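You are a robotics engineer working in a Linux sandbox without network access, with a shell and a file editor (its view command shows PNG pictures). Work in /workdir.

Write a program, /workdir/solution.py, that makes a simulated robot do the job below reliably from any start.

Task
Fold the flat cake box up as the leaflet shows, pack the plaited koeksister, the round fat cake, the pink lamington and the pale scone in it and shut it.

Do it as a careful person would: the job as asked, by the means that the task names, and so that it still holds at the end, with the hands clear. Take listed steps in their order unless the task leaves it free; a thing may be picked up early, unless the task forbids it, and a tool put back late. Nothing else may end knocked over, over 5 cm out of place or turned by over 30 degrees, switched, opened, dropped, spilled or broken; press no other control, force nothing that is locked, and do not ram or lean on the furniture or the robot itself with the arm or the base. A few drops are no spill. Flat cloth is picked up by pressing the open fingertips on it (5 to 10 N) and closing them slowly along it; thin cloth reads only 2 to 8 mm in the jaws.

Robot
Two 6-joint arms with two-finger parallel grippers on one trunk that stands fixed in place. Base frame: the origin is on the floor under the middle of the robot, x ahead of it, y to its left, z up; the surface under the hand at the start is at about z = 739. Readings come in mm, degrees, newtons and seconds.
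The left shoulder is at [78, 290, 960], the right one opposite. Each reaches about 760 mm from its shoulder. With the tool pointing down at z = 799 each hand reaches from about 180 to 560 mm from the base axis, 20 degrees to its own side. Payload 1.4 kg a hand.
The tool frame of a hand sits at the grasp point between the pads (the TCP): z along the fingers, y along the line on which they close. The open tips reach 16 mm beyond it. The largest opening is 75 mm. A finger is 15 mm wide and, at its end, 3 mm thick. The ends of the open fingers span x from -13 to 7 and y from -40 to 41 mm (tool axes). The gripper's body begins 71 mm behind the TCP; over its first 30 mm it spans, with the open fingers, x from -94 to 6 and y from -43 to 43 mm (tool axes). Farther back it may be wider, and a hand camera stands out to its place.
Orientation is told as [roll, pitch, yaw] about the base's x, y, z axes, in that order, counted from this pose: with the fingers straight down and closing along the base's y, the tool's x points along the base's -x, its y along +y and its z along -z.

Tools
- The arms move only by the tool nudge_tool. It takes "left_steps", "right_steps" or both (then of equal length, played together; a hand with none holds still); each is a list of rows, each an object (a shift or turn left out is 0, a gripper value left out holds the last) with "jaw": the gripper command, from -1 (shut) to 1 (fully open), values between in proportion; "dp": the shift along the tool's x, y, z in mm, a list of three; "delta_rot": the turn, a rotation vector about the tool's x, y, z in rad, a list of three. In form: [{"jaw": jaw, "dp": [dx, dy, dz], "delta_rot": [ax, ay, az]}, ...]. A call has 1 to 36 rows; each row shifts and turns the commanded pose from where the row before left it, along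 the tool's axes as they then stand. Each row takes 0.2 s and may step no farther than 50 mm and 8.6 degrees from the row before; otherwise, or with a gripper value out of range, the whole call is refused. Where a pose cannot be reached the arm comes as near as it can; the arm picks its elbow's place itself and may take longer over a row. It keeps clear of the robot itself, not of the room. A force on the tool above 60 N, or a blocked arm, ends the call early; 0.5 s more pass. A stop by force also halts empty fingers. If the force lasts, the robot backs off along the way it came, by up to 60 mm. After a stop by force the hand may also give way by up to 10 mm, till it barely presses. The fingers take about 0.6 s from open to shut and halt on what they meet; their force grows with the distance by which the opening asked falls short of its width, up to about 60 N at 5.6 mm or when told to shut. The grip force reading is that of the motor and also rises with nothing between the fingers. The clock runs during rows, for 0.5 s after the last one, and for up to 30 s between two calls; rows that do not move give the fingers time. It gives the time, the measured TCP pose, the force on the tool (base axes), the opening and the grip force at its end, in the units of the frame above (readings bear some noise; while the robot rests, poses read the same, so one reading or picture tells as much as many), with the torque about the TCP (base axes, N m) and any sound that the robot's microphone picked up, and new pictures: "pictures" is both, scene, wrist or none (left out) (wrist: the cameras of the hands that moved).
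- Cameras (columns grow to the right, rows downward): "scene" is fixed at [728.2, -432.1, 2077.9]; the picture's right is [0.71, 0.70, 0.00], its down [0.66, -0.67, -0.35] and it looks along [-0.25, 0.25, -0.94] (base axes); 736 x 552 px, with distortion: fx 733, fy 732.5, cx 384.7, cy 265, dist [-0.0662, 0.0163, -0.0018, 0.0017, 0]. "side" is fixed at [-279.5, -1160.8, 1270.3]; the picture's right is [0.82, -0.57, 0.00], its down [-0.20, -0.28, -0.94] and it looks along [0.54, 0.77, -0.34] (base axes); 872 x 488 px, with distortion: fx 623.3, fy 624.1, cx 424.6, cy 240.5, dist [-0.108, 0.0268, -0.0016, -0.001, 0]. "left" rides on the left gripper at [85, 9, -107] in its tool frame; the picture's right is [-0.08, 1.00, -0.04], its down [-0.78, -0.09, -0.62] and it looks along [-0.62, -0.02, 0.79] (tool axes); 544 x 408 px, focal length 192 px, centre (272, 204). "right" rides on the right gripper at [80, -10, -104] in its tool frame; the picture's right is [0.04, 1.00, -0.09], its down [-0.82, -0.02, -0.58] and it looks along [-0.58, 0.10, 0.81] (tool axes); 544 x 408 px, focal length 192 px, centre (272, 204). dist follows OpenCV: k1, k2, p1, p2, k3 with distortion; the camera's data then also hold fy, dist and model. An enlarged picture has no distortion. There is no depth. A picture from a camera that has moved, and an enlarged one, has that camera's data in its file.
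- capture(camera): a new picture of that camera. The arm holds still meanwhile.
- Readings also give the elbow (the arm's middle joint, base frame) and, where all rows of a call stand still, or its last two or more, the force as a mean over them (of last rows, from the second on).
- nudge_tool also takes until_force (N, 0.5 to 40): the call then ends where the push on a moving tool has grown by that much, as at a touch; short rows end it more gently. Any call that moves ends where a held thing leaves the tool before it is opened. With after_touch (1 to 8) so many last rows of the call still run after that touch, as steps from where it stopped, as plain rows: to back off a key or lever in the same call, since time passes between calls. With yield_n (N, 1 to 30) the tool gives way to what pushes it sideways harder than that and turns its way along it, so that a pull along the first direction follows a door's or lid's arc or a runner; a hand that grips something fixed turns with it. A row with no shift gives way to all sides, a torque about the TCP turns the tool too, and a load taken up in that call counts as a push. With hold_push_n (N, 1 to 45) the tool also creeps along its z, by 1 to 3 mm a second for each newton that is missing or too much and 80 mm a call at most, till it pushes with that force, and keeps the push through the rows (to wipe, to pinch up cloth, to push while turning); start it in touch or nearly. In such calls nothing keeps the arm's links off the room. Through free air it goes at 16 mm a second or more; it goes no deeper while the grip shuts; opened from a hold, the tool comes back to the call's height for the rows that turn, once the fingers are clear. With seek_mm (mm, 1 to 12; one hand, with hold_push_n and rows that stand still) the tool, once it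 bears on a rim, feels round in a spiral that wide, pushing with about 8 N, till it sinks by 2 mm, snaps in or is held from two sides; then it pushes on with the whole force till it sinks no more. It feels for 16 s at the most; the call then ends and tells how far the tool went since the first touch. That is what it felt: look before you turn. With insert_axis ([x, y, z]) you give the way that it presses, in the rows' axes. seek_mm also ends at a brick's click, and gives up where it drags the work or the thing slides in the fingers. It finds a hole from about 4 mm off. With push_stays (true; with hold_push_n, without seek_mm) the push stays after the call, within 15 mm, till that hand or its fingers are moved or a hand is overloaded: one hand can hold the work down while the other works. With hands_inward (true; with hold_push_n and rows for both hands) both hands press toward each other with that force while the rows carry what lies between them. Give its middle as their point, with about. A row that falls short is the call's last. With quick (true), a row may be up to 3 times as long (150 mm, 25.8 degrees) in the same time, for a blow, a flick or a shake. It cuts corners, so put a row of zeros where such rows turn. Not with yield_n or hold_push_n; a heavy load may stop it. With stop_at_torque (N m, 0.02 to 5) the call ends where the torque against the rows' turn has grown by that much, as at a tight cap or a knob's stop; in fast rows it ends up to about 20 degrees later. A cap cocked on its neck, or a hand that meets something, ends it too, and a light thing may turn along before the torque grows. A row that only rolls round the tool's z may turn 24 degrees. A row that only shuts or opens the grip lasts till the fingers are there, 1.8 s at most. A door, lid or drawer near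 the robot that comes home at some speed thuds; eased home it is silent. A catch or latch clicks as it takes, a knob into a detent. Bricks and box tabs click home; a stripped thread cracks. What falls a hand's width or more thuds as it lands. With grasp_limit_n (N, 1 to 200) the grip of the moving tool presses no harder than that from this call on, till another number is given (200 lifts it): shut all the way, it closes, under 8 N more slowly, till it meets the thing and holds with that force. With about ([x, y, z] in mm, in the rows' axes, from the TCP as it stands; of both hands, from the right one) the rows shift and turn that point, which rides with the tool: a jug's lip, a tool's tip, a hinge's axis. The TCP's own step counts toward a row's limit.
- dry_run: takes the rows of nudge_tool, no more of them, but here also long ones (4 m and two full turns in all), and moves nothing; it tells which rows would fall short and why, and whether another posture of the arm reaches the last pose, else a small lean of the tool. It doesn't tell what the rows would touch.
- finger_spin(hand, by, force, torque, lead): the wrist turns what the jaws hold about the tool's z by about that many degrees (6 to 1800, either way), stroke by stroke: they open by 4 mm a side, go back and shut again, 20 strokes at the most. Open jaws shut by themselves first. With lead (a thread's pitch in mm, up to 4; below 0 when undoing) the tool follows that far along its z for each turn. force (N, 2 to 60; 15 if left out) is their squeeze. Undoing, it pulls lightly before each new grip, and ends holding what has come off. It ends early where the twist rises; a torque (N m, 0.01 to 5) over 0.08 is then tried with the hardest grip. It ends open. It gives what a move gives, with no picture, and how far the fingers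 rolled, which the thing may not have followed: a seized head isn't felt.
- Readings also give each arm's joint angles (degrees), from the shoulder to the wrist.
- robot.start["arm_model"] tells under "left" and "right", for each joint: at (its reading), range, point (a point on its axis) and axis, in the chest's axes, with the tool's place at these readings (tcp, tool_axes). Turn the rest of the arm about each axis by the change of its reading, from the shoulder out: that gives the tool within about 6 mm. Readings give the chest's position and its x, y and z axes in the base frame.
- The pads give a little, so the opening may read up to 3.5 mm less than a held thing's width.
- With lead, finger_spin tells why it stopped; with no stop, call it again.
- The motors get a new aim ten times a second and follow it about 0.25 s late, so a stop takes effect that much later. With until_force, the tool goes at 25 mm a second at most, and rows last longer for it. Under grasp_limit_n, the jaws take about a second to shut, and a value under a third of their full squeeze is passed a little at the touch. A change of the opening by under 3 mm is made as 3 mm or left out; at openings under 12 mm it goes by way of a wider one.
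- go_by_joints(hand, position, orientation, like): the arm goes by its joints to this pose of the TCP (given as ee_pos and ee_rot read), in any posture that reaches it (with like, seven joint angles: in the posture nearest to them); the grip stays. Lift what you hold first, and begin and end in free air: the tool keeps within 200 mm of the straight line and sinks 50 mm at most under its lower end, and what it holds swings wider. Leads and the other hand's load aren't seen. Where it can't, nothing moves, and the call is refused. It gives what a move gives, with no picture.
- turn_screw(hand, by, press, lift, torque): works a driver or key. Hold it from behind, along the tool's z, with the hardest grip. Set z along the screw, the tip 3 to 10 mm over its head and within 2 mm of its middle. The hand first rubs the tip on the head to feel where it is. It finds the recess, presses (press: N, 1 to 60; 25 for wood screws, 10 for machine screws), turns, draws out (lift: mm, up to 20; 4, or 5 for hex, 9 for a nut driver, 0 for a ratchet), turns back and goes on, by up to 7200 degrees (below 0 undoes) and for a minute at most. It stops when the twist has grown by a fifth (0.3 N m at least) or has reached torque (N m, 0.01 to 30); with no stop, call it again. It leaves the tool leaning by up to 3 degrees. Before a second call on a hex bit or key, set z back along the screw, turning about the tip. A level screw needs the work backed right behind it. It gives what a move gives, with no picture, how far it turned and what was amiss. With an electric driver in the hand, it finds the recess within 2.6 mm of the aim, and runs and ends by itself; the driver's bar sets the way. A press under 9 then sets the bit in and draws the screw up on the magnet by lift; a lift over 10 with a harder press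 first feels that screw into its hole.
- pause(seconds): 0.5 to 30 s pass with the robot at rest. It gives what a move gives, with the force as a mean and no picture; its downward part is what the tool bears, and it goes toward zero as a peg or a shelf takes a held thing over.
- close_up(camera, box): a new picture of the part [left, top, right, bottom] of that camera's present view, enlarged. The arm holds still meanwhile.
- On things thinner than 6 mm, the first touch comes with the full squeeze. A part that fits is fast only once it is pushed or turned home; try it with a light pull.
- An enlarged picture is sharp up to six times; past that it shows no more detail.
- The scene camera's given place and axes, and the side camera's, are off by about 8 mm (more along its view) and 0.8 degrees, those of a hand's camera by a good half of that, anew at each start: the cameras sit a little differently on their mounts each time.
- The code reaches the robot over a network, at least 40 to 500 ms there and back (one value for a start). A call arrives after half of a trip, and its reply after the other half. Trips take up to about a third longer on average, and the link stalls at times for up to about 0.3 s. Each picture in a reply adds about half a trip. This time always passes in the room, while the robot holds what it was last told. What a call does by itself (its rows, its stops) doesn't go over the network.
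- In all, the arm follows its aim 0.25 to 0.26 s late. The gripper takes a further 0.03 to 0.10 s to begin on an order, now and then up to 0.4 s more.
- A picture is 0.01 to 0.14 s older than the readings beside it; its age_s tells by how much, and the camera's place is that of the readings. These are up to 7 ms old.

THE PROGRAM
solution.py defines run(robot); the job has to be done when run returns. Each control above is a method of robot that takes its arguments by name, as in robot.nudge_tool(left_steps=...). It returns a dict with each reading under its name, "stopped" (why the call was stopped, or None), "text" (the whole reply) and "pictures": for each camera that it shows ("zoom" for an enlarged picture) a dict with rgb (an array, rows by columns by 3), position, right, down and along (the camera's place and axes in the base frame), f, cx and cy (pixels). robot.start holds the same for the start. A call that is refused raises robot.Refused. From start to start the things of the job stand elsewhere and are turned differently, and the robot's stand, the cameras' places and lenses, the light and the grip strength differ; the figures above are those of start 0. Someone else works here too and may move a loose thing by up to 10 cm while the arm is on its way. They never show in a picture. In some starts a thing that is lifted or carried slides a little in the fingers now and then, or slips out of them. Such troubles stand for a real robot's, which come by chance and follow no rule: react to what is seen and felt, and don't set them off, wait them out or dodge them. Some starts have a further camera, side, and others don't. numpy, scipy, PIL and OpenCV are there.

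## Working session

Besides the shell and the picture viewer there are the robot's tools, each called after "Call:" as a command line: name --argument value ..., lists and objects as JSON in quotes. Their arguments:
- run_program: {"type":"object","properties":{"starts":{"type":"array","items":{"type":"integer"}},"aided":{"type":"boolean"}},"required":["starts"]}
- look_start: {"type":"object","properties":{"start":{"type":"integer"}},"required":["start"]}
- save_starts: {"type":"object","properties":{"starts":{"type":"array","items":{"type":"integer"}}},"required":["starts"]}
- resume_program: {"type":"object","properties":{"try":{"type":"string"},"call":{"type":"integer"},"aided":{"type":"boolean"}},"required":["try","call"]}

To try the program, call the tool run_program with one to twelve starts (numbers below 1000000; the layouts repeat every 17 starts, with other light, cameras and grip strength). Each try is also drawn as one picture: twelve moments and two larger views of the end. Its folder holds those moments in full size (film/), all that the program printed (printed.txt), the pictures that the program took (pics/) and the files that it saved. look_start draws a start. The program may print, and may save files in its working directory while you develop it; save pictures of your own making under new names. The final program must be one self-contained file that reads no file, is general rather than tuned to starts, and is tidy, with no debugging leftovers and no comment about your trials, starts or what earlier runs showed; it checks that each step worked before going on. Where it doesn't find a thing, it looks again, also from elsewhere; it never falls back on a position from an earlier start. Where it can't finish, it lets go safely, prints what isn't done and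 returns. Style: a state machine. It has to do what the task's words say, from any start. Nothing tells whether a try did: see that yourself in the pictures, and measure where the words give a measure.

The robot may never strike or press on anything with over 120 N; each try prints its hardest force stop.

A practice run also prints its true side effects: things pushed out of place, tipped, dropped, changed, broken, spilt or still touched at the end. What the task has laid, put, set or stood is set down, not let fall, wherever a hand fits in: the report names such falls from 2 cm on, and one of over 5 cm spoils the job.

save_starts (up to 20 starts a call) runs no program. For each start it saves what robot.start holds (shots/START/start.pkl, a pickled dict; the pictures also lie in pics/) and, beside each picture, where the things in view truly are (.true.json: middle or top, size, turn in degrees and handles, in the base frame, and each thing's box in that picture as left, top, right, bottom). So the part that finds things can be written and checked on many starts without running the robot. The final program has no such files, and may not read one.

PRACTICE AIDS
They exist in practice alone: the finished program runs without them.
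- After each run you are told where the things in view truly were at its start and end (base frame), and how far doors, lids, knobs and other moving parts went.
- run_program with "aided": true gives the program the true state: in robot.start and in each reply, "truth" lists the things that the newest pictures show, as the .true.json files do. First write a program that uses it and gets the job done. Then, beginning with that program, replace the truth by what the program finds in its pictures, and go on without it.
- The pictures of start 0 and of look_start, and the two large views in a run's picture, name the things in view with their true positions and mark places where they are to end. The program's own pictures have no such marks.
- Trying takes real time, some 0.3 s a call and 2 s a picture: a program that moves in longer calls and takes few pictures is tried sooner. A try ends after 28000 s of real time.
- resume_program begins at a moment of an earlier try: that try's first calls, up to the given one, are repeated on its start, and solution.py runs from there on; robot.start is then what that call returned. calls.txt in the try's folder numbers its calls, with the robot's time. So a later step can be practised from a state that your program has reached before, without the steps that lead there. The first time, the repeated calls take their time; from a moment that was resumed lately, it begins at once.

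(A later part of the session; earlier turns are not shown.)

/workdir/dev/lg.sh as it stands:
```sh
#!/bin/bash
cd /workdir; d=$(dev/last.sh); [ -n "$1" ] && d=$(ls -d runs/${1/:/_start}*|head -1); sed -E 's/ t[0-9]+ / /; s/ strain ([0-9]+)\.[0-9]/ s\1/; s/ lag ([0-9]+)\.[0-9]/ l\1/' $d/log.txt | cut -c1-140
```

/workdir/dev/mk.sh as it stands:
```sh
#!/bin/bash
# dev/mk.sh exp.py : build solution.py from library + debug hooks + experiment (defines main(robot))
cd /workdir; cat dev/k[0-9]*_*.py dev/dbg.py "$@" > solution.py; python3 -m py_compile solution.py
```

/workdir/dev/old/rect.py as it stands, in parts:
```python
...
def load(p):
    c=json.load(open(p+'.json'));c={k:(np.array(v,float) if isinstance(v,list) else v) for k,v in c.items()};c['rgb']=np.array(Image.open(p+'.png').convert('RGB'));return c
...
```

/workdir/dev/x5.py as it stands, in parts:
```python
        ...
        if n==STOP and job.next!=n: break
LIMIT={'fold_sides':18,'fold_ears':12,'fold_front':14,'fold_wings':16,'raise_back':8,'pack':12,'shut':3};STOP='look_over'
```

Call:
run_program --starts '[2]' --aided true

```text
start 2: the program ran to its end; ended at 6 s after 6 calls; force stops 0; side effects: none; picture: runs/059_start2/film.png
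truly, at the start (base frame, mm): flat cake box middle [440.0, -336.0, 746.0], turned -160.0 degrees; plaited koeksister middle [653.0, 31.0, 758.0], turned -113.0 degrees; flat cake box inside top [441.0, -338.0, 748.0], turned -160.0 degrees; round fat cake middle [463.0, 109.0, 762.0], turned -59.0 degrees; pink lamington middle [546.0, 112.0, 761.0], turned 124.0 degrees; pale scone middle [577.0, 49.0, 762.0], turned 4.0 degrees; flat cake box inner wall middle [383.0, -182.0, 746.0], turned to -0.0 degrees (shut 90.0, open 0.0); flat cake box wall top middle [393.0, -209.0, 746.0], turned to -0.0 degrees (shut 90.0, open 0.0); flat cake box right front ear middle [298.0, -274.0, 746.0], turned to -0.0 degrees (shut 90.0, open 0.0); flat cake box front wall middle [403.0, -236.0, 746.0], turned to -0.0 degrees (shut 90.0, open 0.0); flat cake box right side middle [335.0, -375.0, 746.0], turned to 0.0 degrees (shut 90.0, open 0.0); flat cake box left front ear middle [508.0, -197.0, 746.0], turned to -0.0 degrees (shut 90.0, open 0.0); flat cake box left side middle [545.0, -298.0, 746.0], turned to 0.0 degrees (shut 90.0, open 0.0); flat cake box right back ear middle [372.0, -475.0, 746.0], turned to 0.0 degrees (shut 90.0, open 0.0); flat cake box back wall middle [477.0, -437.0, 746.0], turned to -0.0 degrees (shut 90.0, open 0.0); flat cake box left back ear middle [582.0, -398.0, 746.0], turned to 0.0 degrees (shut 90.0, open 0.0)
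truly, at the end (base frame, mm): flat cake box middle [440.0, -336.0, 746.0], turned -160.0 degrees; plaited koeksister middle [653.0, 31.0, 758.0], turned -113.0 degrees; flat cake box inside top [441.0, -338.0, 748.0], turned -160.0 degrees; round fat cake middle [463.0, 109.0, 762.0], turned -59.0 degrees; pink lamington middle [546.0, 112.0, 761.0], turned 124.0 degrees; pale scone middle [577.0, 49.0, 762.0], turned 4.0 degrees; flat cake box right front ear middle [298.0, -274.0, 746.0], turned to -0.0 degrees (shut 90.0, open 0.0); flat cake box inner wall middle [383.0, -182.0, 746.0], turned to -0.0 degrees (shut 90.0, open 0.0); flat cake box wall top middle [393.0, -209.0, 746.0], turned to -0.0 degrees (shut 90.0, open 0.0); flat cake box right side middle [335.0, -375.0, 746.0], turned to 0.0 degrees (shut 90.0, open 0.0); flat cake box front wall middle [403.0, -236.0, 746.0], turned to -0.0 degrees (shut 90.0, open 0.0); flat cake box right back ear middle [372.0, -475.0, 746.0], turned to 0.0 degrees (shut 90.0, open 0.0); flat cake box left front ear middle [508.0, -197.0, 746.0], turned to -0.0 degrees (shut 90.0, open 0.0); enamel cake tray middle [562.0, 73.0, 751.0], turned 65.0 degrees; flat cake box back wall middle [477.0, -437.0, 746.0], turned to -0.0 degrees (shut 90.0, open 0.0); flat cake box left side middle [545.0, -298.0, 746.0], turned to 0.0 degrees (shut 90.0, open 0.0)
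truly, parts that move: flat cake box inner wall turns from 90 (shut) to 0 (open) degrees: -0 at the start, -0 to -0 on the way, -0 at the end; flat cake box wall top turns from 90 (shut) to 0 (open) degrees: -0 at the start, -0 to -0 on the way, -0 at the end; flat cake box right front ear turns from 90 (shut) to 0 (open) degrees: -0 at the start, -0 to -0 on the way, -0 at the end; flat cake box front wall turns from 90 (shut) to 0 (open) degrees: -0 at the start, -0 to -0 on the way, -0 at the end; flat cake box right side turns from 90 (shut) to 0 (open) degrees: 0 at the start, 0 to 0 on the way, 0 at the end; flat cake box left front ear turns from 90 (shut) to 0 (open) degrees: -0 at the start, -0 to -0 on the way, -0 at the end; flat cake box left side turns from 90 (shut) to 0 (open) degrees: 0 at the start, 0 to 0 on the way, 0 at the end; flat cake box right back ear turns from 90 (shut) to 0 (open) degrees: 0 at the start, 0 to 0 on the way, 0 at the end
```

```bash
cd /workdir && cat runs/059_start2/log.txt; python3 - <<'E'
import pickle,numpy as np
np.set_printoptions(suppress=True,precision=2,linewidth=150)
R=pickle.load(open('/workdir/runs/059_start2/rec.pkl','rb'))
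for r in R[:4]:
    print(r['tool'],r['t'],*[(r['arms'][s]['aim']-r['arms'][s]['q']) for s in ('left','right')])
print(R[0]['text'][:900])
E
```

```text
#1 t1 l[114 762 196] F[0 -1 0] w75 |440,-336 y20
#2 t2 r[-59 153 197] F[0 0 0] w75
#3 t4 r[-178 178 267] F[0 0 1] w75
#4 t6 l[43 571 269] F[1 2 -1] w75 rim 357 363
tray 7.1 leaf 9.0
W [ 6.4 21.8 -1.8] -0.6
== look_over 6 cpu 1.0
== end 6 cpu 1.0
go_by_joints 0.8 [-0.02 -0.01  0.01 -0.    0.   -0.02] [ 0.   -0.02  0.03 -0.    0.    0.  ]
go_by_joints 1.6 [-0.02 -0.01  0.01 -0.    0.   -0.02] [ 0.   -0.02  0.03 -0.    0.    0.  ]
nudge_tool 3.8 [-0.02 -0.01  0.01 -0.    0.   -0.02] [-0.25  0.39 -0.29 -0.23 -0.3  -0.53]
nudge_tool 5.8 [ 0.4  -0.1   0.13  0.04 -0.1   0.35] [-0.25  0.39 -0.29 -0.23 -0.3  -0.53]
t: 0.8
left_ee_pos: [287.7, 419.1, 955.2]
left_ee_rot: [0.6, 0.3, 0.1]
left_wrist_force: [-0.2, -0.9, -0.5]
left_moment: [0.04, -0.02, 0.01]
left_width: 75.0
left_grasp_force: 0.2
left_joint angles: [-23.3, 5.7, 0.0, 104.3, 70.1, 90.7, -23.3]
left_elbow: [102.1, 317.9, 1222.9]
right_ee_pos: [333.5, -212.1, 956.1]
right_ee_rot: [0.3, 0.0, -0.1]
right_wrist_force: [-1.0, 0.1, -0.4]
right_moment: [-0.01, 0.01, 0.03]
right_width: 75.0
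right_grasp_force: 0.0
right_joint angles: [15.3, 12.6, 0.0, 96.0, 71.3, 89.7, 15.4]
right_elbow: [135.1, -279.3, 1218.0]
chest position: [0.0, 0.0, 960.1]
chest axes: [[1.0, 0.0, 0.0], [0.0, 1.0, 0.0], [0.0, 0.0, 1.0]]
```

```bash
cd /workdir && sed -i "s/STOP='look_over'/STOP=None/" dev/x5.py && tail -1 dev/x5.py && dev/mk.sh dev/x5.py && ls runs | tail -3
```

```text
LIMIT={'fold_sides':18,'fold_ears':12,'fold_front':14,'fold_wings':16,'raise_back':8,'pack':12,'shut':3};STOP=None
058_start2
058_start5
059_start2
```

Call:
run_program --starts '[1,2,5,9,12,3]' --aided true

```text
start 1: the program ran to its end; ended at 963 s after 406 calls; force stops 0; side effects: none; picture: runs/060_start1/film.png
truly, at the start (base frame, mm): flat cake box middle [426.0, -342.0, 749.0], turned -172.0 degrees; plaited koeksister middle [651.0, 99.0, 761.0], turned -180.0 degrees; flat cake box inside top [427.0, -344.0, 751.0], turned -172.0 degrees; round fat cake middle [747.0, -108.0, 766.0], turned -147.0 degrees; pink lamington middle [719.0, -52.0, 766.0], turned -142.0 degrees; pale scone middle [674.0, 20.0, 766.0], turned 75.0 degrees; flat cake box right front ear middle [301.0, -251.0, 749.0], turned to -0.0 degrees (shut 90.0, open 0.0); flat cake box front wall middle [412.0, -236.0, 749.0], turned to -0.0 degrees (shut 90.0, open 0.0); flat cake box wall top middle [408.0, -207.0, 749.0], turned to -0.0 degrees (shut 90.0, open 0.0); flat cake box inner wall middle [404.0, -179.0, 749.0], turned to -0.0 degrees (shut 90.0, open 0.0); flat cake box right side middle [315.0, -358.0, 749.0], turned to 0.0 degrees (shut 90.0, open 0.0); flat cake box left front ear middle [523.0, -220.0, 749.0], turned to -0.0 degrees (shut 90.0, open 0.0); flat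 cake box right back ear middle [330.0, -463.0, 749.0], turned to 0.0 degrees (shut 90.0, open 0.0); flat cake box left side middle [538.0, -327.0, 749.0], turned to 0.0 degrees (shut 90.0, open 0.0); flat cake box back wall middle [441.0, -448.0, 749.0], turned to -0.0 degrees (shut 90.0, open 0.0); flat cake box left back ear middle [552.0, -433.0, 749.0], turned to 0.0 degrees (shut 90.0, open 0.0)
truly, at the end (base frame, mm): flat cake box middle [377.0, -175.0, 749.0], turned 152.0 degrees; plaited koeksister middle [651.0, 99.0, 761.0], turned -180.0 degrees; flat cake box inside top [376.0, -176.0, 751.0], turned 152.0 degrees; round fat cake middle [747.0, -108.0, 766.0], turned -147.0 degrees; pink lamington middle [719.0, -52.0, 766.0], turned -142.0 degrees; pale scone middle [674.0, 20.0, 766.0], turned 75.0 degrees; flat cake box right back ear middle [290.0, -217.0, 774.0], turned to 90.9 degrees (shut 90.0, open 0.0); flat cake box back wall middle [327.0, -269.0, 749.0], turned to 0.0 degrees (shut 90.0, open 0.0); flat cake box lid middle [279.0, -360.0, 749.0], turned to -0.0 degrees (shut 90.0, open 0.0); flat cake box right lid wing middle [188.0, -315.0, 749.0], turned to 0.2 degrees (shut 90.0, open 0.0); flat cake box left back ear middle [393.0, -270.0, 775.0], turned to 92.3 degrees (shut 90.0, open 0.0); flat cake box right side middle [302.0, -134.0, 775.0], turned to 91.9 degrees (shut 90.0, open 0.0); flat cake box lid flap middle [234.0, -446.0, 749.0], turned to 0.0 degrees (shut 90.0, open 0.0); flat cake box left lid wing middle [368.0, -410.0, 749.0], turned to 0.1 degrees (shut 90.0, open 0.0); flat cake box left side middle [454.0, -215.0, 775.0], turned to 89.4 degrees (shut 90.0, open 0.0); flat cake box right front ear middle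 [364.0, -78.0, 774.0], turned to 88.7 degrees (shut 90.0, open 0.0)
truly, parts that move: flat cake box right front ear turns from 90 (shut) to 0 (open) degrees: -0 at the start, -78.8 to 158.2 on the way, 88.7 at the end; flat cake box front wall turns from 90 (shut) to 0 (open) degrees: -0 at the start, -2.4 to 91.2 on the way, 51.8 at the end; flat cake box wall top turns from 90 (shut) to 0 (open) degrees: -0 at the start, -0.1 to 73.5 on the way, 40.2 at the end; flat cake box inner wall turns from 90 (shut) to 0 (open) degrees: -0 at the start, -0 to 128.2 on the way, 75.8 at the end; flat cake box right side turns from 90 (shut) to 0 (open) degrees: 0 at the start, 0 to 163.1 on the way, 91.9 at the end; flat cake box left front ear turns from 90 (shut) to 0 (open) degrees: -0 at the start, -52.4 to 151.8 on the way, 89.5 at the end; flat cake box right back ear turns from 90 (shut) to 0 (open) degrees: 0 at the start, -78.8 to 156.3 on the way, 90.9 at the end; flat cake box left side turns from 90 (shut) to 0 (open) degrees: 0 at the start, 0 to 153.1 on the way, 89.4 at the end
fold_front trouble: the right arm stopped: out of reach
fold_front trouble: the left arm stopped: out of reach
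fold_front trouble: the right arm stopped: out of reach
gave up fold_front

start 2: the program ran to its end; ended at 1543 s after 693 calls; force stops 0; side effects: the hand isn't clear of cake koeksister; picture: runs/060_start2/film.png
truly, at the start (base frame, mm): flat cake box middle [440.0, -336.0, 746.0], turned -160.0 degrees; plaited koeksister middle [653.0, 31.0, 758.0], turned -113.0 degrees; flat cake box inside top [441.0, -338.0, 748.0], turned -160.0 degrees; round fat cake middle [463.0, 109.0, 762.0], turned -59.0 degrees; pink lamington middle [546.0, 112.0, 761.0], turned 124.0 degrees; pale scone middle [577.0, 49.0, 762.0], turned 4.0 degrees; flat cake box inner wall middle [383.0, -182.0, 746.0], turned to -0.0 degrees (shut 90.0, open 0.0); flat cake box wall top middle [393.0, -209.0, 746.0], turned to -0.0 degrees (shut 90.0, open 0.0); flat cake box right front ear middle [298.0, -274.0, 746.0], turned to -0.0 degrees (shut 90.0, open 0.0); flat cake box front wall middle [403.0, -236.0, 746.0], turned to -0.0 degrees (shut 90.0, open 0.0); flat cake box right side middle [335.0, -375.0, 746.0], turned to 0.0 degrees (shut 90.0, open 0.0); flat cake box left front ear middle [508.0, -197.0, 746.0], turned to -0.0 degrees (shut 90.0, open 0.0); flat cake box left side middle [545.0, -298.0, 746.0], turned to 0.0 degrees (shut 90.0, open 0.0); flat cake box right back ear middle [372.0, -475.0, 746.0], turned to 0.0 degrees (shut 90.0, open 0.0); flat cake box back wall middle [477.0, -437.0, 746.0], turned to -0.0 degrees (shut 90.0, open 0.0); flat cake box left back ear middle [582.0, -398.0, 746.0], turned to 0.0 degrees (shut 90.0, open 0.0)
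truly, at the end (base frame, mm): flat cake box middle [422.0, -136.0, 746.0], turned 178.0 degrees; plaited koeksister middle [618.0, 48.0, 758.0], turned -103.0 degrees; flat cake box inside top [422.0, -138.0, 748.0], turned 178.0 degrees; round fat cake middle [384.0, -168.0, 761.0], turned -69.0 degrees; pink lamington middle [470.0, -116.0, 760.0], turned 88.0 degrees; pale scone middle [456.0, -174.0, 761.0], turned 19.0 degrees; enamel cake tray middle [496.0, 100.0, 751.0], turned 64.0 degrees; flat cake box left front ear middle [480.0, -59.0, 771.0], turned to 89.6 degrees (shut 90.0, open 0.0); flat cake box left side middle [508.0, -138.0, 772.0], turned to 90.8 degrees (shut 90.0, open 0.0); flat cake box front wall middle [424.0, -54.0, 772.0], turned to 89.5 degrees (shut 90.0, open 0.0); flat cake box wall top middle [424.0, -57.0, 797.0], turned to 91.4 degrees (shut 90.0, open 0.0); flat cake box inner wall middle [424.0, -61.0, 772.0], turned to 87.8 degrees (shut 90.0, open 0.0); flat cake box right lid wing middle [337.0, -320.0, 827.0], turned to 98.2 degrees (shut 90.0, open 0.0); flat cake box right front ear middle [367.0, -56.0, 771.0], turned to 89.6 degrees (shut 90.0, open 0.0); flat cake box left back ear middle [477.0, -215.0, 771.0], turned to 91.1 degrees (shut 90.0, open 0.0); flat cake box right back ear middle [362.0, -212.0, 771.0], turned to 91.3 degrees (shut 90.0, open 0.0)
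truly, parts that move: flat cake box inner wall turns from 90 (shut) to 0 (open) degrees: -0 at the start, -0.1 to 136.4 on the way, 87.8 at the end; flat cake box wall top turns from 90 (shut) to 0 (open) degrees: -0 at the start, -0.1 to 92.6 on the way, 91.4 at the end; flat cake box right front ear turns from 90 (shut) to 0 (open) degrees: -0 at the start, -78.9 to 158.2 on the way, 89.6 at the end; flat cake box front wall turns from 90 (shut) to 0 (open) degrees: -0 at the start, -3.7 to 91.2 on the way, 89.5 at the end; flat cake box right side turns from 90 (shut) to 0 (open) degrees: 0 at the start, 0 to 162 on the way, 90.7 at the end; flat cake box left front ear turns from 90 (shut) to 0 (open) degrees: -0 at the start, -75.6 to 148.1 on the way, 89.6 at the end; flat cake box left side turns from 90 (shut) to 0 (open) degrees: 0 at the start, 0 to 160.1 on the way, 90.8 at the end; flat cake box right back ear turns from 90 (shut) to 0 (open) degrees: 0 at the start, -78.9 to 156.7 on the way, 91.3 at the end
pack trouble: the koeksister isn't in the fingers
pack trouble: the koeksister isn't in the fingers
pack trouble: the koeksister isn't in the fingers
gave up pack

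start 5: the program ran to its end; ended at 1784 s after 667 calls; force stops 0; side effects: none; picture: runs/060_start5/film.png
truly, at the start (base frame, mm): flat cake box middle [360.0, -262.0, 742.0], turned 174.0 degrees; plaited koeksister middle [382.0, 193.0, 755.0], turned -163.0 degrees; flat cake box inside top [360.0, -264.0, 744.0], turned 174.0 degrees; round fat cake middle [399.0, 135.0, 759.0], turned 60.0 degrees; pink lamington middle [387.0, 46.0, 758.0], turned 20.0 degrees; pale scone middle [406.0, -16.0, 758.0], turned 128.0 degrees; flat cake box front wall middle [372.0, -155.0, 742.0], turned to -0.0 degrees (shut 90.0, open 0.0); flat cake box wall top middle [376.0, -127.0, 742.0], turned to -0.0 degrees (shut 90.0, open 0.0); flat cake box right front ear middle [261.0, -142.0, 742.0], turned to -0.0 degrees (shut 90.0, open 0.0); flat cake box right side middle [249.0, -249.0, 742.0], turned to 0.0 degrees (shut 90.0, open 0.0); flat cake box inner wall middle [379.0, -98.0, 742.0], turned to -0.0 degrees (shut 90.0, open 0.0); flat cake box left front ear middle [484.0, -168.0, 742.0], turned to -0.0 degrees (shut 90.0, open 0.0); flat cake box left side middle [472.0, -274.0, 742.0], turned to 0.0 degrees (shut 90.0, open 0.0); flat cake box back wall middle [348.0, -368.0, 742.0], turned to -0.0 degrees (shut 90.0, open 0.0); flat cake box right back ear middle [237.0, -355.0, 742.0], turned to 0.0 degrees (shut 90.0, open 0.0); flat cake box left back ear middle [460.0, -380.0, 742.0], turned to 0.0 degrees (shut 90.0, open 0.0)
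truly, at the end (base frame, mm): flat cake box middle [416.0, -222.0, 743.0], turned 180.0 degrees; plaited koeksister middle [382.0, 193.0, 755.0], turned -163.0 degrees; flat cake box inside top [416.0, -223.0, 744.0], turned 180.0 degrees; round fat cake middle [399.0, 135.0, 759.0], turned 60.0 degrees; pink lamington middle [387.0, 46.0, 758.0], turned 20.0 degrees; pale scone middle [406.0, -16.0, 758.0], turned 128.0 degrees; flat cake box right side middle [329.0, -221.0, 768.0], turned to 89.1 degrees (shut 90.0, open 0.0); flat cake box right back ear middle [357.0, -299.0, 768.0], turned to 92.2 degrees (shut 90.0, open 0.0); flat cake box right lid wing middle [313.0, -434.0, 743.0], turned to 0.0 degrees (shut 90.0, open 0.0); flat cake box right front ear middle [358.0, -143.0, 768.0], turned to 89.6 degrees (shut 90.0, open 0.0); enamel cake tray middle [408.0, 85.0, 747.0], turned -174.0 degrees; flat cake box back wall middle [415.0, -329.0, 743.0], turned to -0.0 degrees (shut 90.0, open 0.0); flat cake box wall top middle [416.0, -143.0, 794.0], turned to 88.7 degrees (shut 90.0, open 0.0); flat cake box inner wall middle [416.0, -147.0, 769.0], turned to 90.4 degrees (shut 90.0, open 0.0); flat cake box lid middle [415.0, -431.0, 742.0], turned to 0.0 degrees (shut 90.0, open 0.0); flat cake box left back ear middle [474.0, -301.0, 768.0], turned to 87.8 degrees (shut 90.0, open 0.0)
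truly, parts that move: flat cake box front wall turns from 90 (shut) to 0 (open) degrees: -0 at the start, -3.1 to 90.6 on the way, 89.4 at the end; flat cake box wall top turns from 90 (shut) to 0 (open) degrees: -0 at the start, -0.5 to 90 on the way, 88.7 at the end; flat cake box right front ear turns from 90 (shut) to 0 (open) degrees: -0 at the start, -77.6 to 157.4 on the way, 89.6 at the end; flat cake box right side turns from 90 (shut) to 0 (open) degrees: 0 at the start, 0 to 160.8 on the way, 89.1 at the end; flat cake box inner wall turns from 90 (shut) to 0 (open) degrees: -0 at the start, -0 to 129.5 on the way, 90.4 at the end; flat cake box left front ear turns from 90 (shut) to 0 (open) degrees: -0 at the start, -78.8 to 147.5 on the way, 89.6 at the end; flat cake box left side turns from 90 (shut) to 0 (open) degrees: 0 at the start, 0 to 163.1 on the way, 89.3 at the end; flat cake box back wall turns from 90 (shut) to 0 (open) degrees: -0 at the start, -2.7 to 1.4 on the way, -0 at the end
gave up fold_wings

start 9: the program ran to its end; ended at 666 s after 279 calls; force stops 1, the hardest at 60 N; side effects: cake lamington broken; picture: runs/060_start9/film.png
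truly, at the start (base frame, mm): flat cake box middle [323.0, -163.0, 738.0], turned 175.0 degrees; plaited koeksister middle [558.0, 93.0, 752.0], turned 124.0 degrees; flat cake box inside top [323.0, -165.0, 740.0], turned 175.0 degrees; round fat cake middle [331.0, 75.0, 754.0], turned -180.0 degrees; pink lamington middle [393.0, 84.0, 755.0], turned 104.0 degrees; pale scone middle [469.0, 88.0, 754.0], turned 149.0 degrees; flat cake box left side middle [434.0, -174.0, 738.0], turned to 0.0 degrees (shut 90.0, open 0.0); flat cake box front wall middle [333.0, -56.0, 738.0], turned to -0.0 degrees (shut 90.0, open 0.0); flat cake box back wall middle [313.0, -270.0, 738.0], turned to -0.0 degrees (shut 90.0, open 0.0); flat cake box left front ear middle [444.0, -67.0, 738.0], turned to -0.0 degrees (shut 90.0, open 0.0); flat cake box left back ear middle [424.0, -280.0, 738.0], turned to 0.0 degrees (shut 90.0, open 0.0); flat cake box wall top middle [336.0, -28.0, 738.0], turned to -0.0 degrees (shut 90.0, open 0.0); flat cake box right side middle [211.0, -153.0, 738.0], turned to 0.0 degrees (shut 90.0, open 0.0); flat cake box inner wall middle [338.0, 1.0, 738.0], turned to -0.0 degrees (shut 90.0, open 0.0); flat cake box right front ear middle [221.0, -46.0, 738.0], turned to -0.0 degrees (shut 90.0, open 0.0); flat cake box right back ear middle [201.0, -259.0, 738.0], turned to 0.0 degrees (shut 90.0, open 0.0)
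truly, at the end (base frame, mm): flat cake box middle [392.0, -128.0, 738.0], turned 172.0 degrees; plaited koeksister middle [584.0, 122.0, 752.0], turned 121.0 degrees; flat cake box inside top [391.0, -130.0, 740.0], turned 172.0 degrees; round fat cake middle [357.0, 118.0, 754.0], turned -178.0 degrees; pink lamington middle [418.0, 122.0, 753.0], turned 101.0 degrees; pale scone middle [496.0, 122.0, 754.0], turned 147.0 degrees; flat cake box right lid wing middle [262.0, -325.0, 738.0], turned to 0.1 degrees (shut 90.0, open 0.0); flat cake box lid flap middle [350.0, -432.0, 739.0], turned to 0.4 degrees (shut 90.0, open 0.0); flat cake box lid middle [364.0, -336.0, 738.0], turned to 0.0 degrees (shut 90.0, open 0.0); flat cake box right back ear middle [324.0, -197.0, 763.0], turned to 91.9 degrees (shut 90.0, open 0.0); flat cake box left lid wing middle [464.0, -353.0, 739.0], turned to 1.3 degrees (shut 90.0, open 0.0); flat cake box back wall middle [377.0, -235.0, 738.0], turned to 0.0 degrees (shut 90.0, open 0.0); flat cake box left back ear middle [438.0, -213.0, 763.0], turned to 92.1 degrees (shut 90.0, open 0.0); flat cake box inner wall middle [413.0, 32.0, 751.0], turned to 28.9 degrees (shut 90.0, open 0.0); flat cake box right front ear middle [346.0, -45.0, 763.0], turned to 92.7 degrees (shut 90.0, open 0.0); flat cake box right side middle [307.0, -117.0, 764.0], turned to 91.5 degrees (shut 90.0, open 0.0)
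truly, parts that move: flat cake box left side turns from 90 (shut) to 0 (open) degrees: 0 at the start, 0 to 162.5 on the way, 91.3 at the end; flat cake box front wall turns from 90 (shut) to 0 (open) degrees: -0 at the start, -1.9 to 6 on the way, -0 at the end; flat cake box back wall turns from 90 (shut) to 0 (open) degrees: -0 at the start, -0.8 to 3.8 on the way, 0 at the end; flat cake box left front ear turns from 90 (shut) to 0 (open) degrees: -0 at the start, -78.1 to 154.9 on the way, 83.7 at the end; flat cake box left back ear turns from 90 (shut) to 0 (open) degrees: 0 at the start, -78.5 to 157.8 on the way, 92.1 at the end; flat cake box wall top turns from 90 (shut) to 0 (open) degrees: -0 at the start, -1.8 to 9.2 on the way, 0.2 at the end; flat cake box right side turns from 90 (shut) to 0 (open) degrees: 0 at the start, 0 to 155.2 on the way, 91.5 at the end; flat cake box inner wall turns from 90 (shut) to 0 (open) degrees: -0 at the start, -2.1 to 56.2 on the way, 28.9 at the end
fold_front trouble: the right arm stopped: stopped in row 4 (right hand): the force on the tool pass
fold_front trouble: the right hand can't get at the inner
fold_front trouble: the right hand can't get at the inner
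fold_front trouble: the right hand can't get at the inner
gave up fold_front

start 12: the program ran to its end; ended at 840 s after 366 calls; force stops 0; side effects: cake box front is still touched; cake box roll is still touched; cake box inner is still touched; picture: runs/060_start12/film.png
truly, at the start (base frame, mm): flat cake box middle [463.0, -175.0, 735.0], turned -163.0 degrees; plaited koeksister middle [635.0, 110.0, 747.0], turned 127.0 degrees; flat cake box inside top [464.0, -177.0, 736.0], turned -163.0 degrees; round fat cake middle [691.0, 167.0, 752.0], turned -79.0 degrees; pink lamington middle [712.0, 267.0, 751.0], turned 123.0 degrees; pale scone middle [787.0, 286.0, 750.0], turned 163.0 degrees; flat cake box right front ear middle [325.0, -104.0, 735.0], turned to -0.0 degrees (shut 90.0, open 0.0); flat cake box front wall middle [433.0, -72.0, 735.0], turned to -0.0 degrees (shut 90.0, open 0.0); flat cake box wall top middle [424.0, -44.0, 735.0], turned to -0.0 degrees (shut 90.0, open 0.0); flat cake box right side middle [356.0, -207.0, 735.0], turned to 0.0 degrees (shut 90.0, open 0.0); flat cake box inner wall middle [416.0, -17.0, 735.0], turned to -0.0 degrees (shut 90.0, open 0.0); flat cake box left front ear middle [540.0, -40.0, 735.0], turned to -0.0 degrees (shut 90.0, open 0.0); flat cake box right back ear middle [386.0, -309.0, 735.0], turned to 0.0 degrees (shut 90.0, open 0.0); flat cake box back wall middle [494.0, -278.0, 735.0], turned to -0.0 degrees (shut 90.0, open 0.0); flat cake box left side middle [571.0, -143.0, 735.0], turned to 0.0 degrees (shut 90.0, open 0.0); flat cake box left back ear middle [601.0, -246.0, 735.0], turned to 0.0 degrees (shut 90.0, open 0.0)
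truly, at the end (base frame, mm): flat cake box middle [437.0, -151.0, 735.0], turned -179.0 degrees; plaited koeksister middle [635.0, 110.0, 747.0], turned 127.0 degrees; flat cake box inside top [437.0, -153.0, 736.0], turned -179.0 degrees; round fat cake middle [691.0, 167.0, 752.0], turned -79.0 degrees; pink lamington middle [712.0, 267.0, 751.0], turned 123.0 degrees; pale scone middle [787.0, 286.0, 750.0], turned 163.0 degrees; flat cake box right front ear middle [379.0, -73.0, 760.0], turned to 89.6 degrees (shut 90.0, open 0.0); flat cake box left front ear middle [494.0, -72.0, 760.0], turned to 89.6 degrees (shut 90.0, open 0.0); flat cake box wall top middle [436.0, -72.0, 787.0], turned to 69.9 degrees (shut 90.0, open 0.0); flat cake box inner wall middle [437.0, -77.0, 763.0], turned to 107.8 degrees (shut 90.0, open 0.0); flat cake box front wall middle [436.0, -69.0, 760.0], turned to 89.8 degrees (shut 90.0, open 0.0); flat cake box right side middle [351.0, -152.0, 760.0], turned to 89.9 degrees (shut 90.0, open 0.0); flat cake box left side middle [524.0, -150.0, 760.0], turned to 89.8 degrees (shut 90.0, open 0.0); flat cake box right back ear middle [380.0, -229.0, 760.0], turned to 91.9 degrees (shut 90.0, open 0.0); flat cake box left back ear middle [496.0, -230.0, 760.0], turned to 85.9 degrees (shut 90.0, open 0.0); flat cake box back wall middle [439.0, -258.0, 735.0], turned to -0.0 degrees (shut 90.0, open 0.0)
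truly, parts that move: flat cake box right front ear turns from 90 (shut) to 0 (open) degrees: -0 at the start, -77.1 to 157.4 on the way, 89.6 at the end; flat cake box front wall turns from 90 (shut) to 0 (open) degrees: -0 at the start, -2.6 to 90.6 on the way, 89.8 at the end; flat cake box wall top turns from 90 (shut) to 0 (open) degrees: -0 at the start, -0.1 to 71.9 on the way, 69.9 at the end; flat cake box right side turns from 90 (shut) to 0 (open) degrees: 0 at the start, 0 to 160.5 on the way, 89.9 at the end; flat cake box inner wall turns from 90 (shut) to 0 (open) degrees: -0 at the start, -0 to 133.7 on the way, 107.8 at the end; flat cake box left front ear turns from 90 (shut) to 0 (open) degrees: -0 at the start, -63.1 to 153.2 on the way, 89.6 at the end; flat cake box right back ear turns from 90 (shut) to 0 (open) degrees: 0 at the start, -77.1 to 157.3 on the way, 91.9 at the end; flat cake box back wall turns from 90 (shut) to 0 (open) degrees: -0 at the start, -1.2 to 0.9 on the way, -0 at the end
fold_front trouble: the right arm stopped: out of reach
fold_front trouble: the left arm stopped: out of reach
fold_front trouble: the right arm stopped: out of reach
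gave up fold_front

start 3: the program ran to its end; ended at 1646 s after 727 calls; force stops 0; side effects: none; picture: runs/060_start3/film.png
truly, at the start (base frame, mm): flat cake box middle [473.0, -204.0, 741.0], turned 153.0 degrees; plaited koeksister middle [720.0, 63.0, 753.0], turned -69.0 degrees; flat cake box inside top [473.0, -206.0, 742.0], turned 153.0 degrees; round fat cake middle [653.0, 80.0, 757.0], turned 106.0 degrees; pink lamington middle [593.0, 143.0, 758.0], turned -46.0 degrees; pale scone middle [519.0, 159.0, 756.0], turned -23.0 degrees; flat cake box right back ear middle [325.0, -249.0, 741.0], turned to 0.0 degrees (shut 90.0, open 0.0); flat cake box right side middle [373.0, -154.0, 741.0], turned to 0.0 degrees (shut 90.0, open 0.0); flat cake box back wall middle [425.0, -300.0, 741.0], turned to -0.0 degrees (shut 90.0, open 0.0); flat cake box right lid wing middle [287.0, -348.0, 741.0], turned to 0.0 degrees (shut 90.0, open 0.0); flat cake box lid middle [379.0, -391.0, 741.0], turned to 0.0 degrees (shut 90.0, open 0.0); flat cake box right front ear middle [422.0, -58.0, 741.0], turned to -0.0 degrees (shut 90.0, open 0.0); flat cake box front wall middle [522.0, -108.0, 741.0], turned to -0.0 degrees (shut 90.0, open 0.0); flat cake box left back ear middle [525.0, -350.0, 741.0], turned to 0.0 degrees (shut 90.0, open 0.0); flat cake box left side middle [574.0, -255.0, 741.0], turned to -0.0 degrees (shut 90.0, open 0.0); flat cake box wall top middle [534.0, -83.0, 741.0], turned to -0.0 degrees (shut 90.0, open 0.0)
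truly, at the end (base frame, mm): flat cake box middle [424.0, -134.0, 741.0], turned 177.0 degrees; plaited koeksister middle [402.0, -109.0, 752.0], turned -3.0 degrees; flat cake box inside top [424.0, -135.0, 742.0], turned 177.0 degrees; round fat cake middle [387.0, -165.0, 756.0], turned 33.0 degrees; pink lamington middle [473.0, -112.0, 756.0], turned -94.0 degrees; pale scone middle [458.0, -172.0, 755.0], turned -16.0 degrees; flat cake box right lid wing middle [334.0, -318.0, 820.0], turned to 89.4 degrees (shut 90.0, open 0.0); flat cake box right back ear middle [363.0, -208.0, 766.0], turned to 92.3 degrees (shut 90.0, open 0.0); flat cake box right side middle [338.0, -130.0, 766.0], turned to 90.0 degrees (shut 90.0, open 0.0); flat cake box lid flap middle [413.0, -397.0, 857.0], turned to 57.1 degrees (shut 90.0, open 0.0); flat cake box lid middle [416.0, -328.0, 801.0], turned to -0.2 degrees (shut 90.0, open 0.0); enamel cake tray middle [486.0, 159.0, 745.0], turned 58.0 degrees; flat cake box back wall middle [420.0, -238.0, 753.0], turned to 28.2 degrees (shut 90.0, open 0.0); flat cake box wall top middle [428.0, -55.0, 792.0], turned to 79.4 degrees (shut 90.0, open 0.0); flat cake box right front ear middle [371.0, -53.0, 766.0], turned to 89.6 degrees (shut 90.0, open 0.0); flat cake box left lid wing middle [495.0, -325.0, 819.0], turned to 99.3 degrees (shut 90.0, open 0.0)
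truly, parts that move: flat cake box right back ear turns from 90 (shut) to 0 (open) degrees: 0 at the start, -78.9 to 158.6 on the way, 92.3 at the end; flat cake box right side turns from 90 (shut) to 0 (open) degrees: 0 at the start, 0 to 161.3 on the way, 90 at the end; flat cake box back wall turns from 90 (shut) to 0 (open) degrees: -0 at the start, -0.6 to 28.2 on the way, 28.2 at the end; flat cake box right lid wing turns from 90 (shut) to 0 (open) degrees: 0 at the start, 0 to 158.4 on the way, 89.4 at the end; flat cake box lid turns from 90 (shut) to 0 (open) degrees: 0 at the start, -0.2 to 11.3 on the way, -0.2 at the end; flat cake box right front ear turns from 90 (shut) to 0 (open) degrees: -0 at the start, -78.9 to 157.1 on the way, 89.6 at the end; flat cake box front wall turns from 90 (shut) to 0 (open) degrees: -0 at the start, -4.5 to 90.6 on the way, 89.6 at the end; flat cake box left back ear turns from 90 (shut) to 0 (open) degrees: 0 at the start, -78.1 to 150.2 on the way, 88.4 at the end
pack trouble: the koeksister isn't in the fingers
pack trouble: the koeksister isn't in the fingers
gave up put_tray_back
```

```bash
cd /workdir; cat dev/ls.sh; for s in 1 2 5 9 12 3; do echo "== $s"; grep -c "^see" runs/060_start$s/log.txt; grep "^see" runs/060_start$s/log.txt | grep -E "POSE|ERR|q0\.[0-3]" | cut -c1-100 | head -8; done
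```

```text
#!/bin/bash
# short log: fold changes only; ls.sh run [from-mark]
/workdir/dev/lg.sh $1 | awk -v m="$2" 'm==""||$2==m{f=1} f' | awk '/^#/{for(i=2;i<=NF;i++) if($i~/^(nS|fS|[nf][FB]E|F|T|I|nW|fW|Fl|B|L)-?[0-9]+$/||$i~/TILT/||$i~/STOP/||$i~/click/) printf "%s ",$i; else if($i~/^\|/) p=$i" "$(i+1); next} /^stance/{printf "[%s] ",($3~/^[a-z]/?$4:$3); next} /^see/{if(NF>3||substr($2,2)<0.4) printf "<%s> ",substr($0,5); next} /^pin/{next} /^==/{print p,$1,$2,$3;p="";next} {print}'
== 1
29
see q0.52 6s ERR:T=32(4) ERR:I=48(74)
see q0.51 6s ERR:T=34(4) ERR:I=36(63)
see q0.51 3s ERR:T=33(4) ERR:I=37(63)
== 2
44
see q0.52 6s ERR:I=39(68) ERR:T=36(2)
see q0.52 6s ERR:I=31(64) ERR:T=41(2) ERR:F=45(51)
see q0.51 6s ERR:I=33(64) ERR:T=35(2)
see q0.49 2s ERR:fW=101(96)
see q0.49 4s ERR:fW=101(96)
see q0.49 2s ERR:fW=101(96)
see q0.49 3s ERR:fW=101(96)
see q0.49 6s ERR:fW=102(96)
== 5
44
see q0.52 6s ERR:T=32(-0) ERR:I=40(68)
see q0.52 3s ERR:T=32(-0) ERR:I=40(68)
see q0.50 6s ERR:nFE=84(90)
see q0.50 2s ERR:nFE=84(90) ERR:fFE=83(90)
see q0.50 2s ERR:nFE=84(90) ERR:fFE=83(90)
see q0.50 2s ERR:nFE=84(90)
see q0.49 2s ERR:nFE=84(90) ERR:fFE=83(90)
see q0.49 1s ERR:nFE=84(90)
== 9
20
see q0.40 11s ERR:F=14(3) ERR:fFE=100(91) ERR:nFE=98(93)
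see q0.40 9s ERR:B=-3(4) ERR:nFE=98(93) ERR:nBE=87(92)
== 12
21
== 3
45
see q0.54 6s ERR:T=33(-0) ERR:I=42(70)
see q0.52 5s ERR:nFE=84(90)
see q0.52 2s ERR:nFE=84(90)
see q0.52 1s ERR:nFE=84(90)
see q0.52 2s ERR:nFE=84(90)
see q0.52 1s ERR:nFE=84(90)
see q0.52 3s ERR:nFE=84(90)
see q0.52 2s ERR:nFE=84(90)
```

```bash
cd /workdir && tail -42 runs/060_start12/log.txt | cut -c1-170; python3 - <<'E'
import pickle
R=pickle.load(open('/workdir/runs/060_start12/rec.pkl','rb'))
for r in R:
    if 'out of reach' in r['text']: print(r['n'],[l for l in r['text'].split('\n') if 'reach' in l])
E
```

```text
#329 t779 l[-199 295 200] F[-1 -3 2] w75 |442,-151 y0 T43 I77 nFE89
see q0.54 6s
pin 19.4
#333 t790 r[27 -150 77] F[-4 1 1] w75 fFE89
#334 t793 r[23 -118 4] F[-3 -1 16] w75
stance front 10.6 [-50.   81.5   0. ] [-8.  0. -6.]
#335 t796 l[-50 122 72] F[1 -1 3] w75 F52
#336 t797 l[-45 107 66] F[-2 3 1] w75 strain 0.5 lag 2.4
#337 t798 l[-47 94 56] F[-2 1 4] w75 strain 2.0 lag 1.3
#338 t799 l[-48 84 63] F[1 2 -4] w75 F54 strain 4.5 lag 3.2
#339 t799 l[-48 78 64] F[-2 5 -3] w75 F63 strain 7.8 lag 4.2
#340 t800 l[-47 69 65] F[-2 3 -1] w75 F75 strain 10.4 lag 3.4
#341 t801 l[-48 62 66] F[-2 5 2] w75 |443,-151 y0 F86 strain 13.1 lag 3.4
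#342 t802 l[-47 60 66] F[-1 4 0] w75 F88 strain 14.3 lag 2.0
#343 t803 l[-46 67 58] F[-1 1 1] w52 |442,-152 y1 TILT1 F90 nFE91 fFE90 strain 15.1 lag 2.4
#344 t804 l[-46 67 54] F[-2 4 -2] w46 |442,-152 y1 F89 strain 12.4 lag 2.9
#345 t805 l[-44 66 47] F[-2 3 3] w42 |443,-153 y1 F90 strain 6.4 lag 6.9
#346 t807 l[-41 70 35] F[-2 5 1] w36 F81 T47 I82 strain 7.3 lag 6.4
#347 t808 l[-40 72 33] F[1 -1 -1] w29 |444,-153 y1 F85 I95 nFE89 fFE89 STOP:stopped in row 2 (left hand): the held thing left the tool;
#348 t810 r[22 -116 3] F[0 -1 18] w75
#349 t811 l[-42 70 32] F[0 5 1] w29 g1 strain 9.5 lag 7.8
#350 t814 l[-41 74 29] F[1 3 9] w13 g10 F90 T63 I108
#351 t817 (l w13 g8) r[21 -148 72] F[-4 2 -1] w75 |444,-153 y1 TILT1 T65 B-1
#352 t820 l[-41 76 29] F[-2 4 0] w9 g28 |439,-152 y1 TILT1 T70 B1
#353 t821 l[-40 76 28] F[0 0 2] w9 g28 strain 6.4 lag 3.2
#354 t821 l[-41 76 29] F[1 -2 0] w9 g28 strain 9.3 lag 3.5
ridge 17.9 [45. 77. 52.] [-5.4 -8.2 -2. ]
#355 t823 l[-41 74 30] F[1 1 1] w17 g2 |438,-149 y1 T62 I103
#356 t825 l[-42 76 30] F[0 1 1] w10 g2 |438,-151 y1 I114
#357 t828 r[49 73 73] F[13 6 -1] w0 g40
#358 t828 r[49 77 66] F[3 0 1] w0 g40 |437,-151 y1 strain 9.5 lag 2.2
#359 t829 r[49 75 58] F[7 3 0] w0 g39 strain 12.0 lag 3.0
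#360 t830 r[51 76 59] F[-5 -2 0] w0 g40 strain 8.1 lag 3.4
#361 t831 r[51 77 54] F[4 0 3] w0 g40 T63 strain 5.9 lag 3.0
#362 t833 r[51 76 54] F[2 0 14] w0 g40 T70 I108
#363 t835 r[51 77 54] F[-1 -1 20] w0 g40
#364 t837 r[50 77 54] F[-2 -1 27] w0 g40
#365 t839 r[48 76 49] F[-3 -1 30] w0 g40
#366 t840 r[48 76 50] F[-4 -1 31] w0 g40 !right hand out of reach, approached as far as the arm can: row 1 (row 1: the arm
TROUBLE the right arm stopped: out of reach
== fold_front10 366 cpu 103.6
== end 366 cpu 103.7
323 ['right hand out of reach, approached as far as the arm can: row 2 (row 2: the arm would meet the other arm; short by 8.0 mm and 1.0 degrees)']
324 ['left hand out of reach, approached as far as the arm can: row 5 (row 5: the arm would meet the other arm; short by 13.0 mm and 0.0 degrees)']
366 ['right hand out of reach, approached as far as the arm can: row 1 (row 1: the arm would meet the other arm; short by 7.0 mm and 1.0 degrees)']
```

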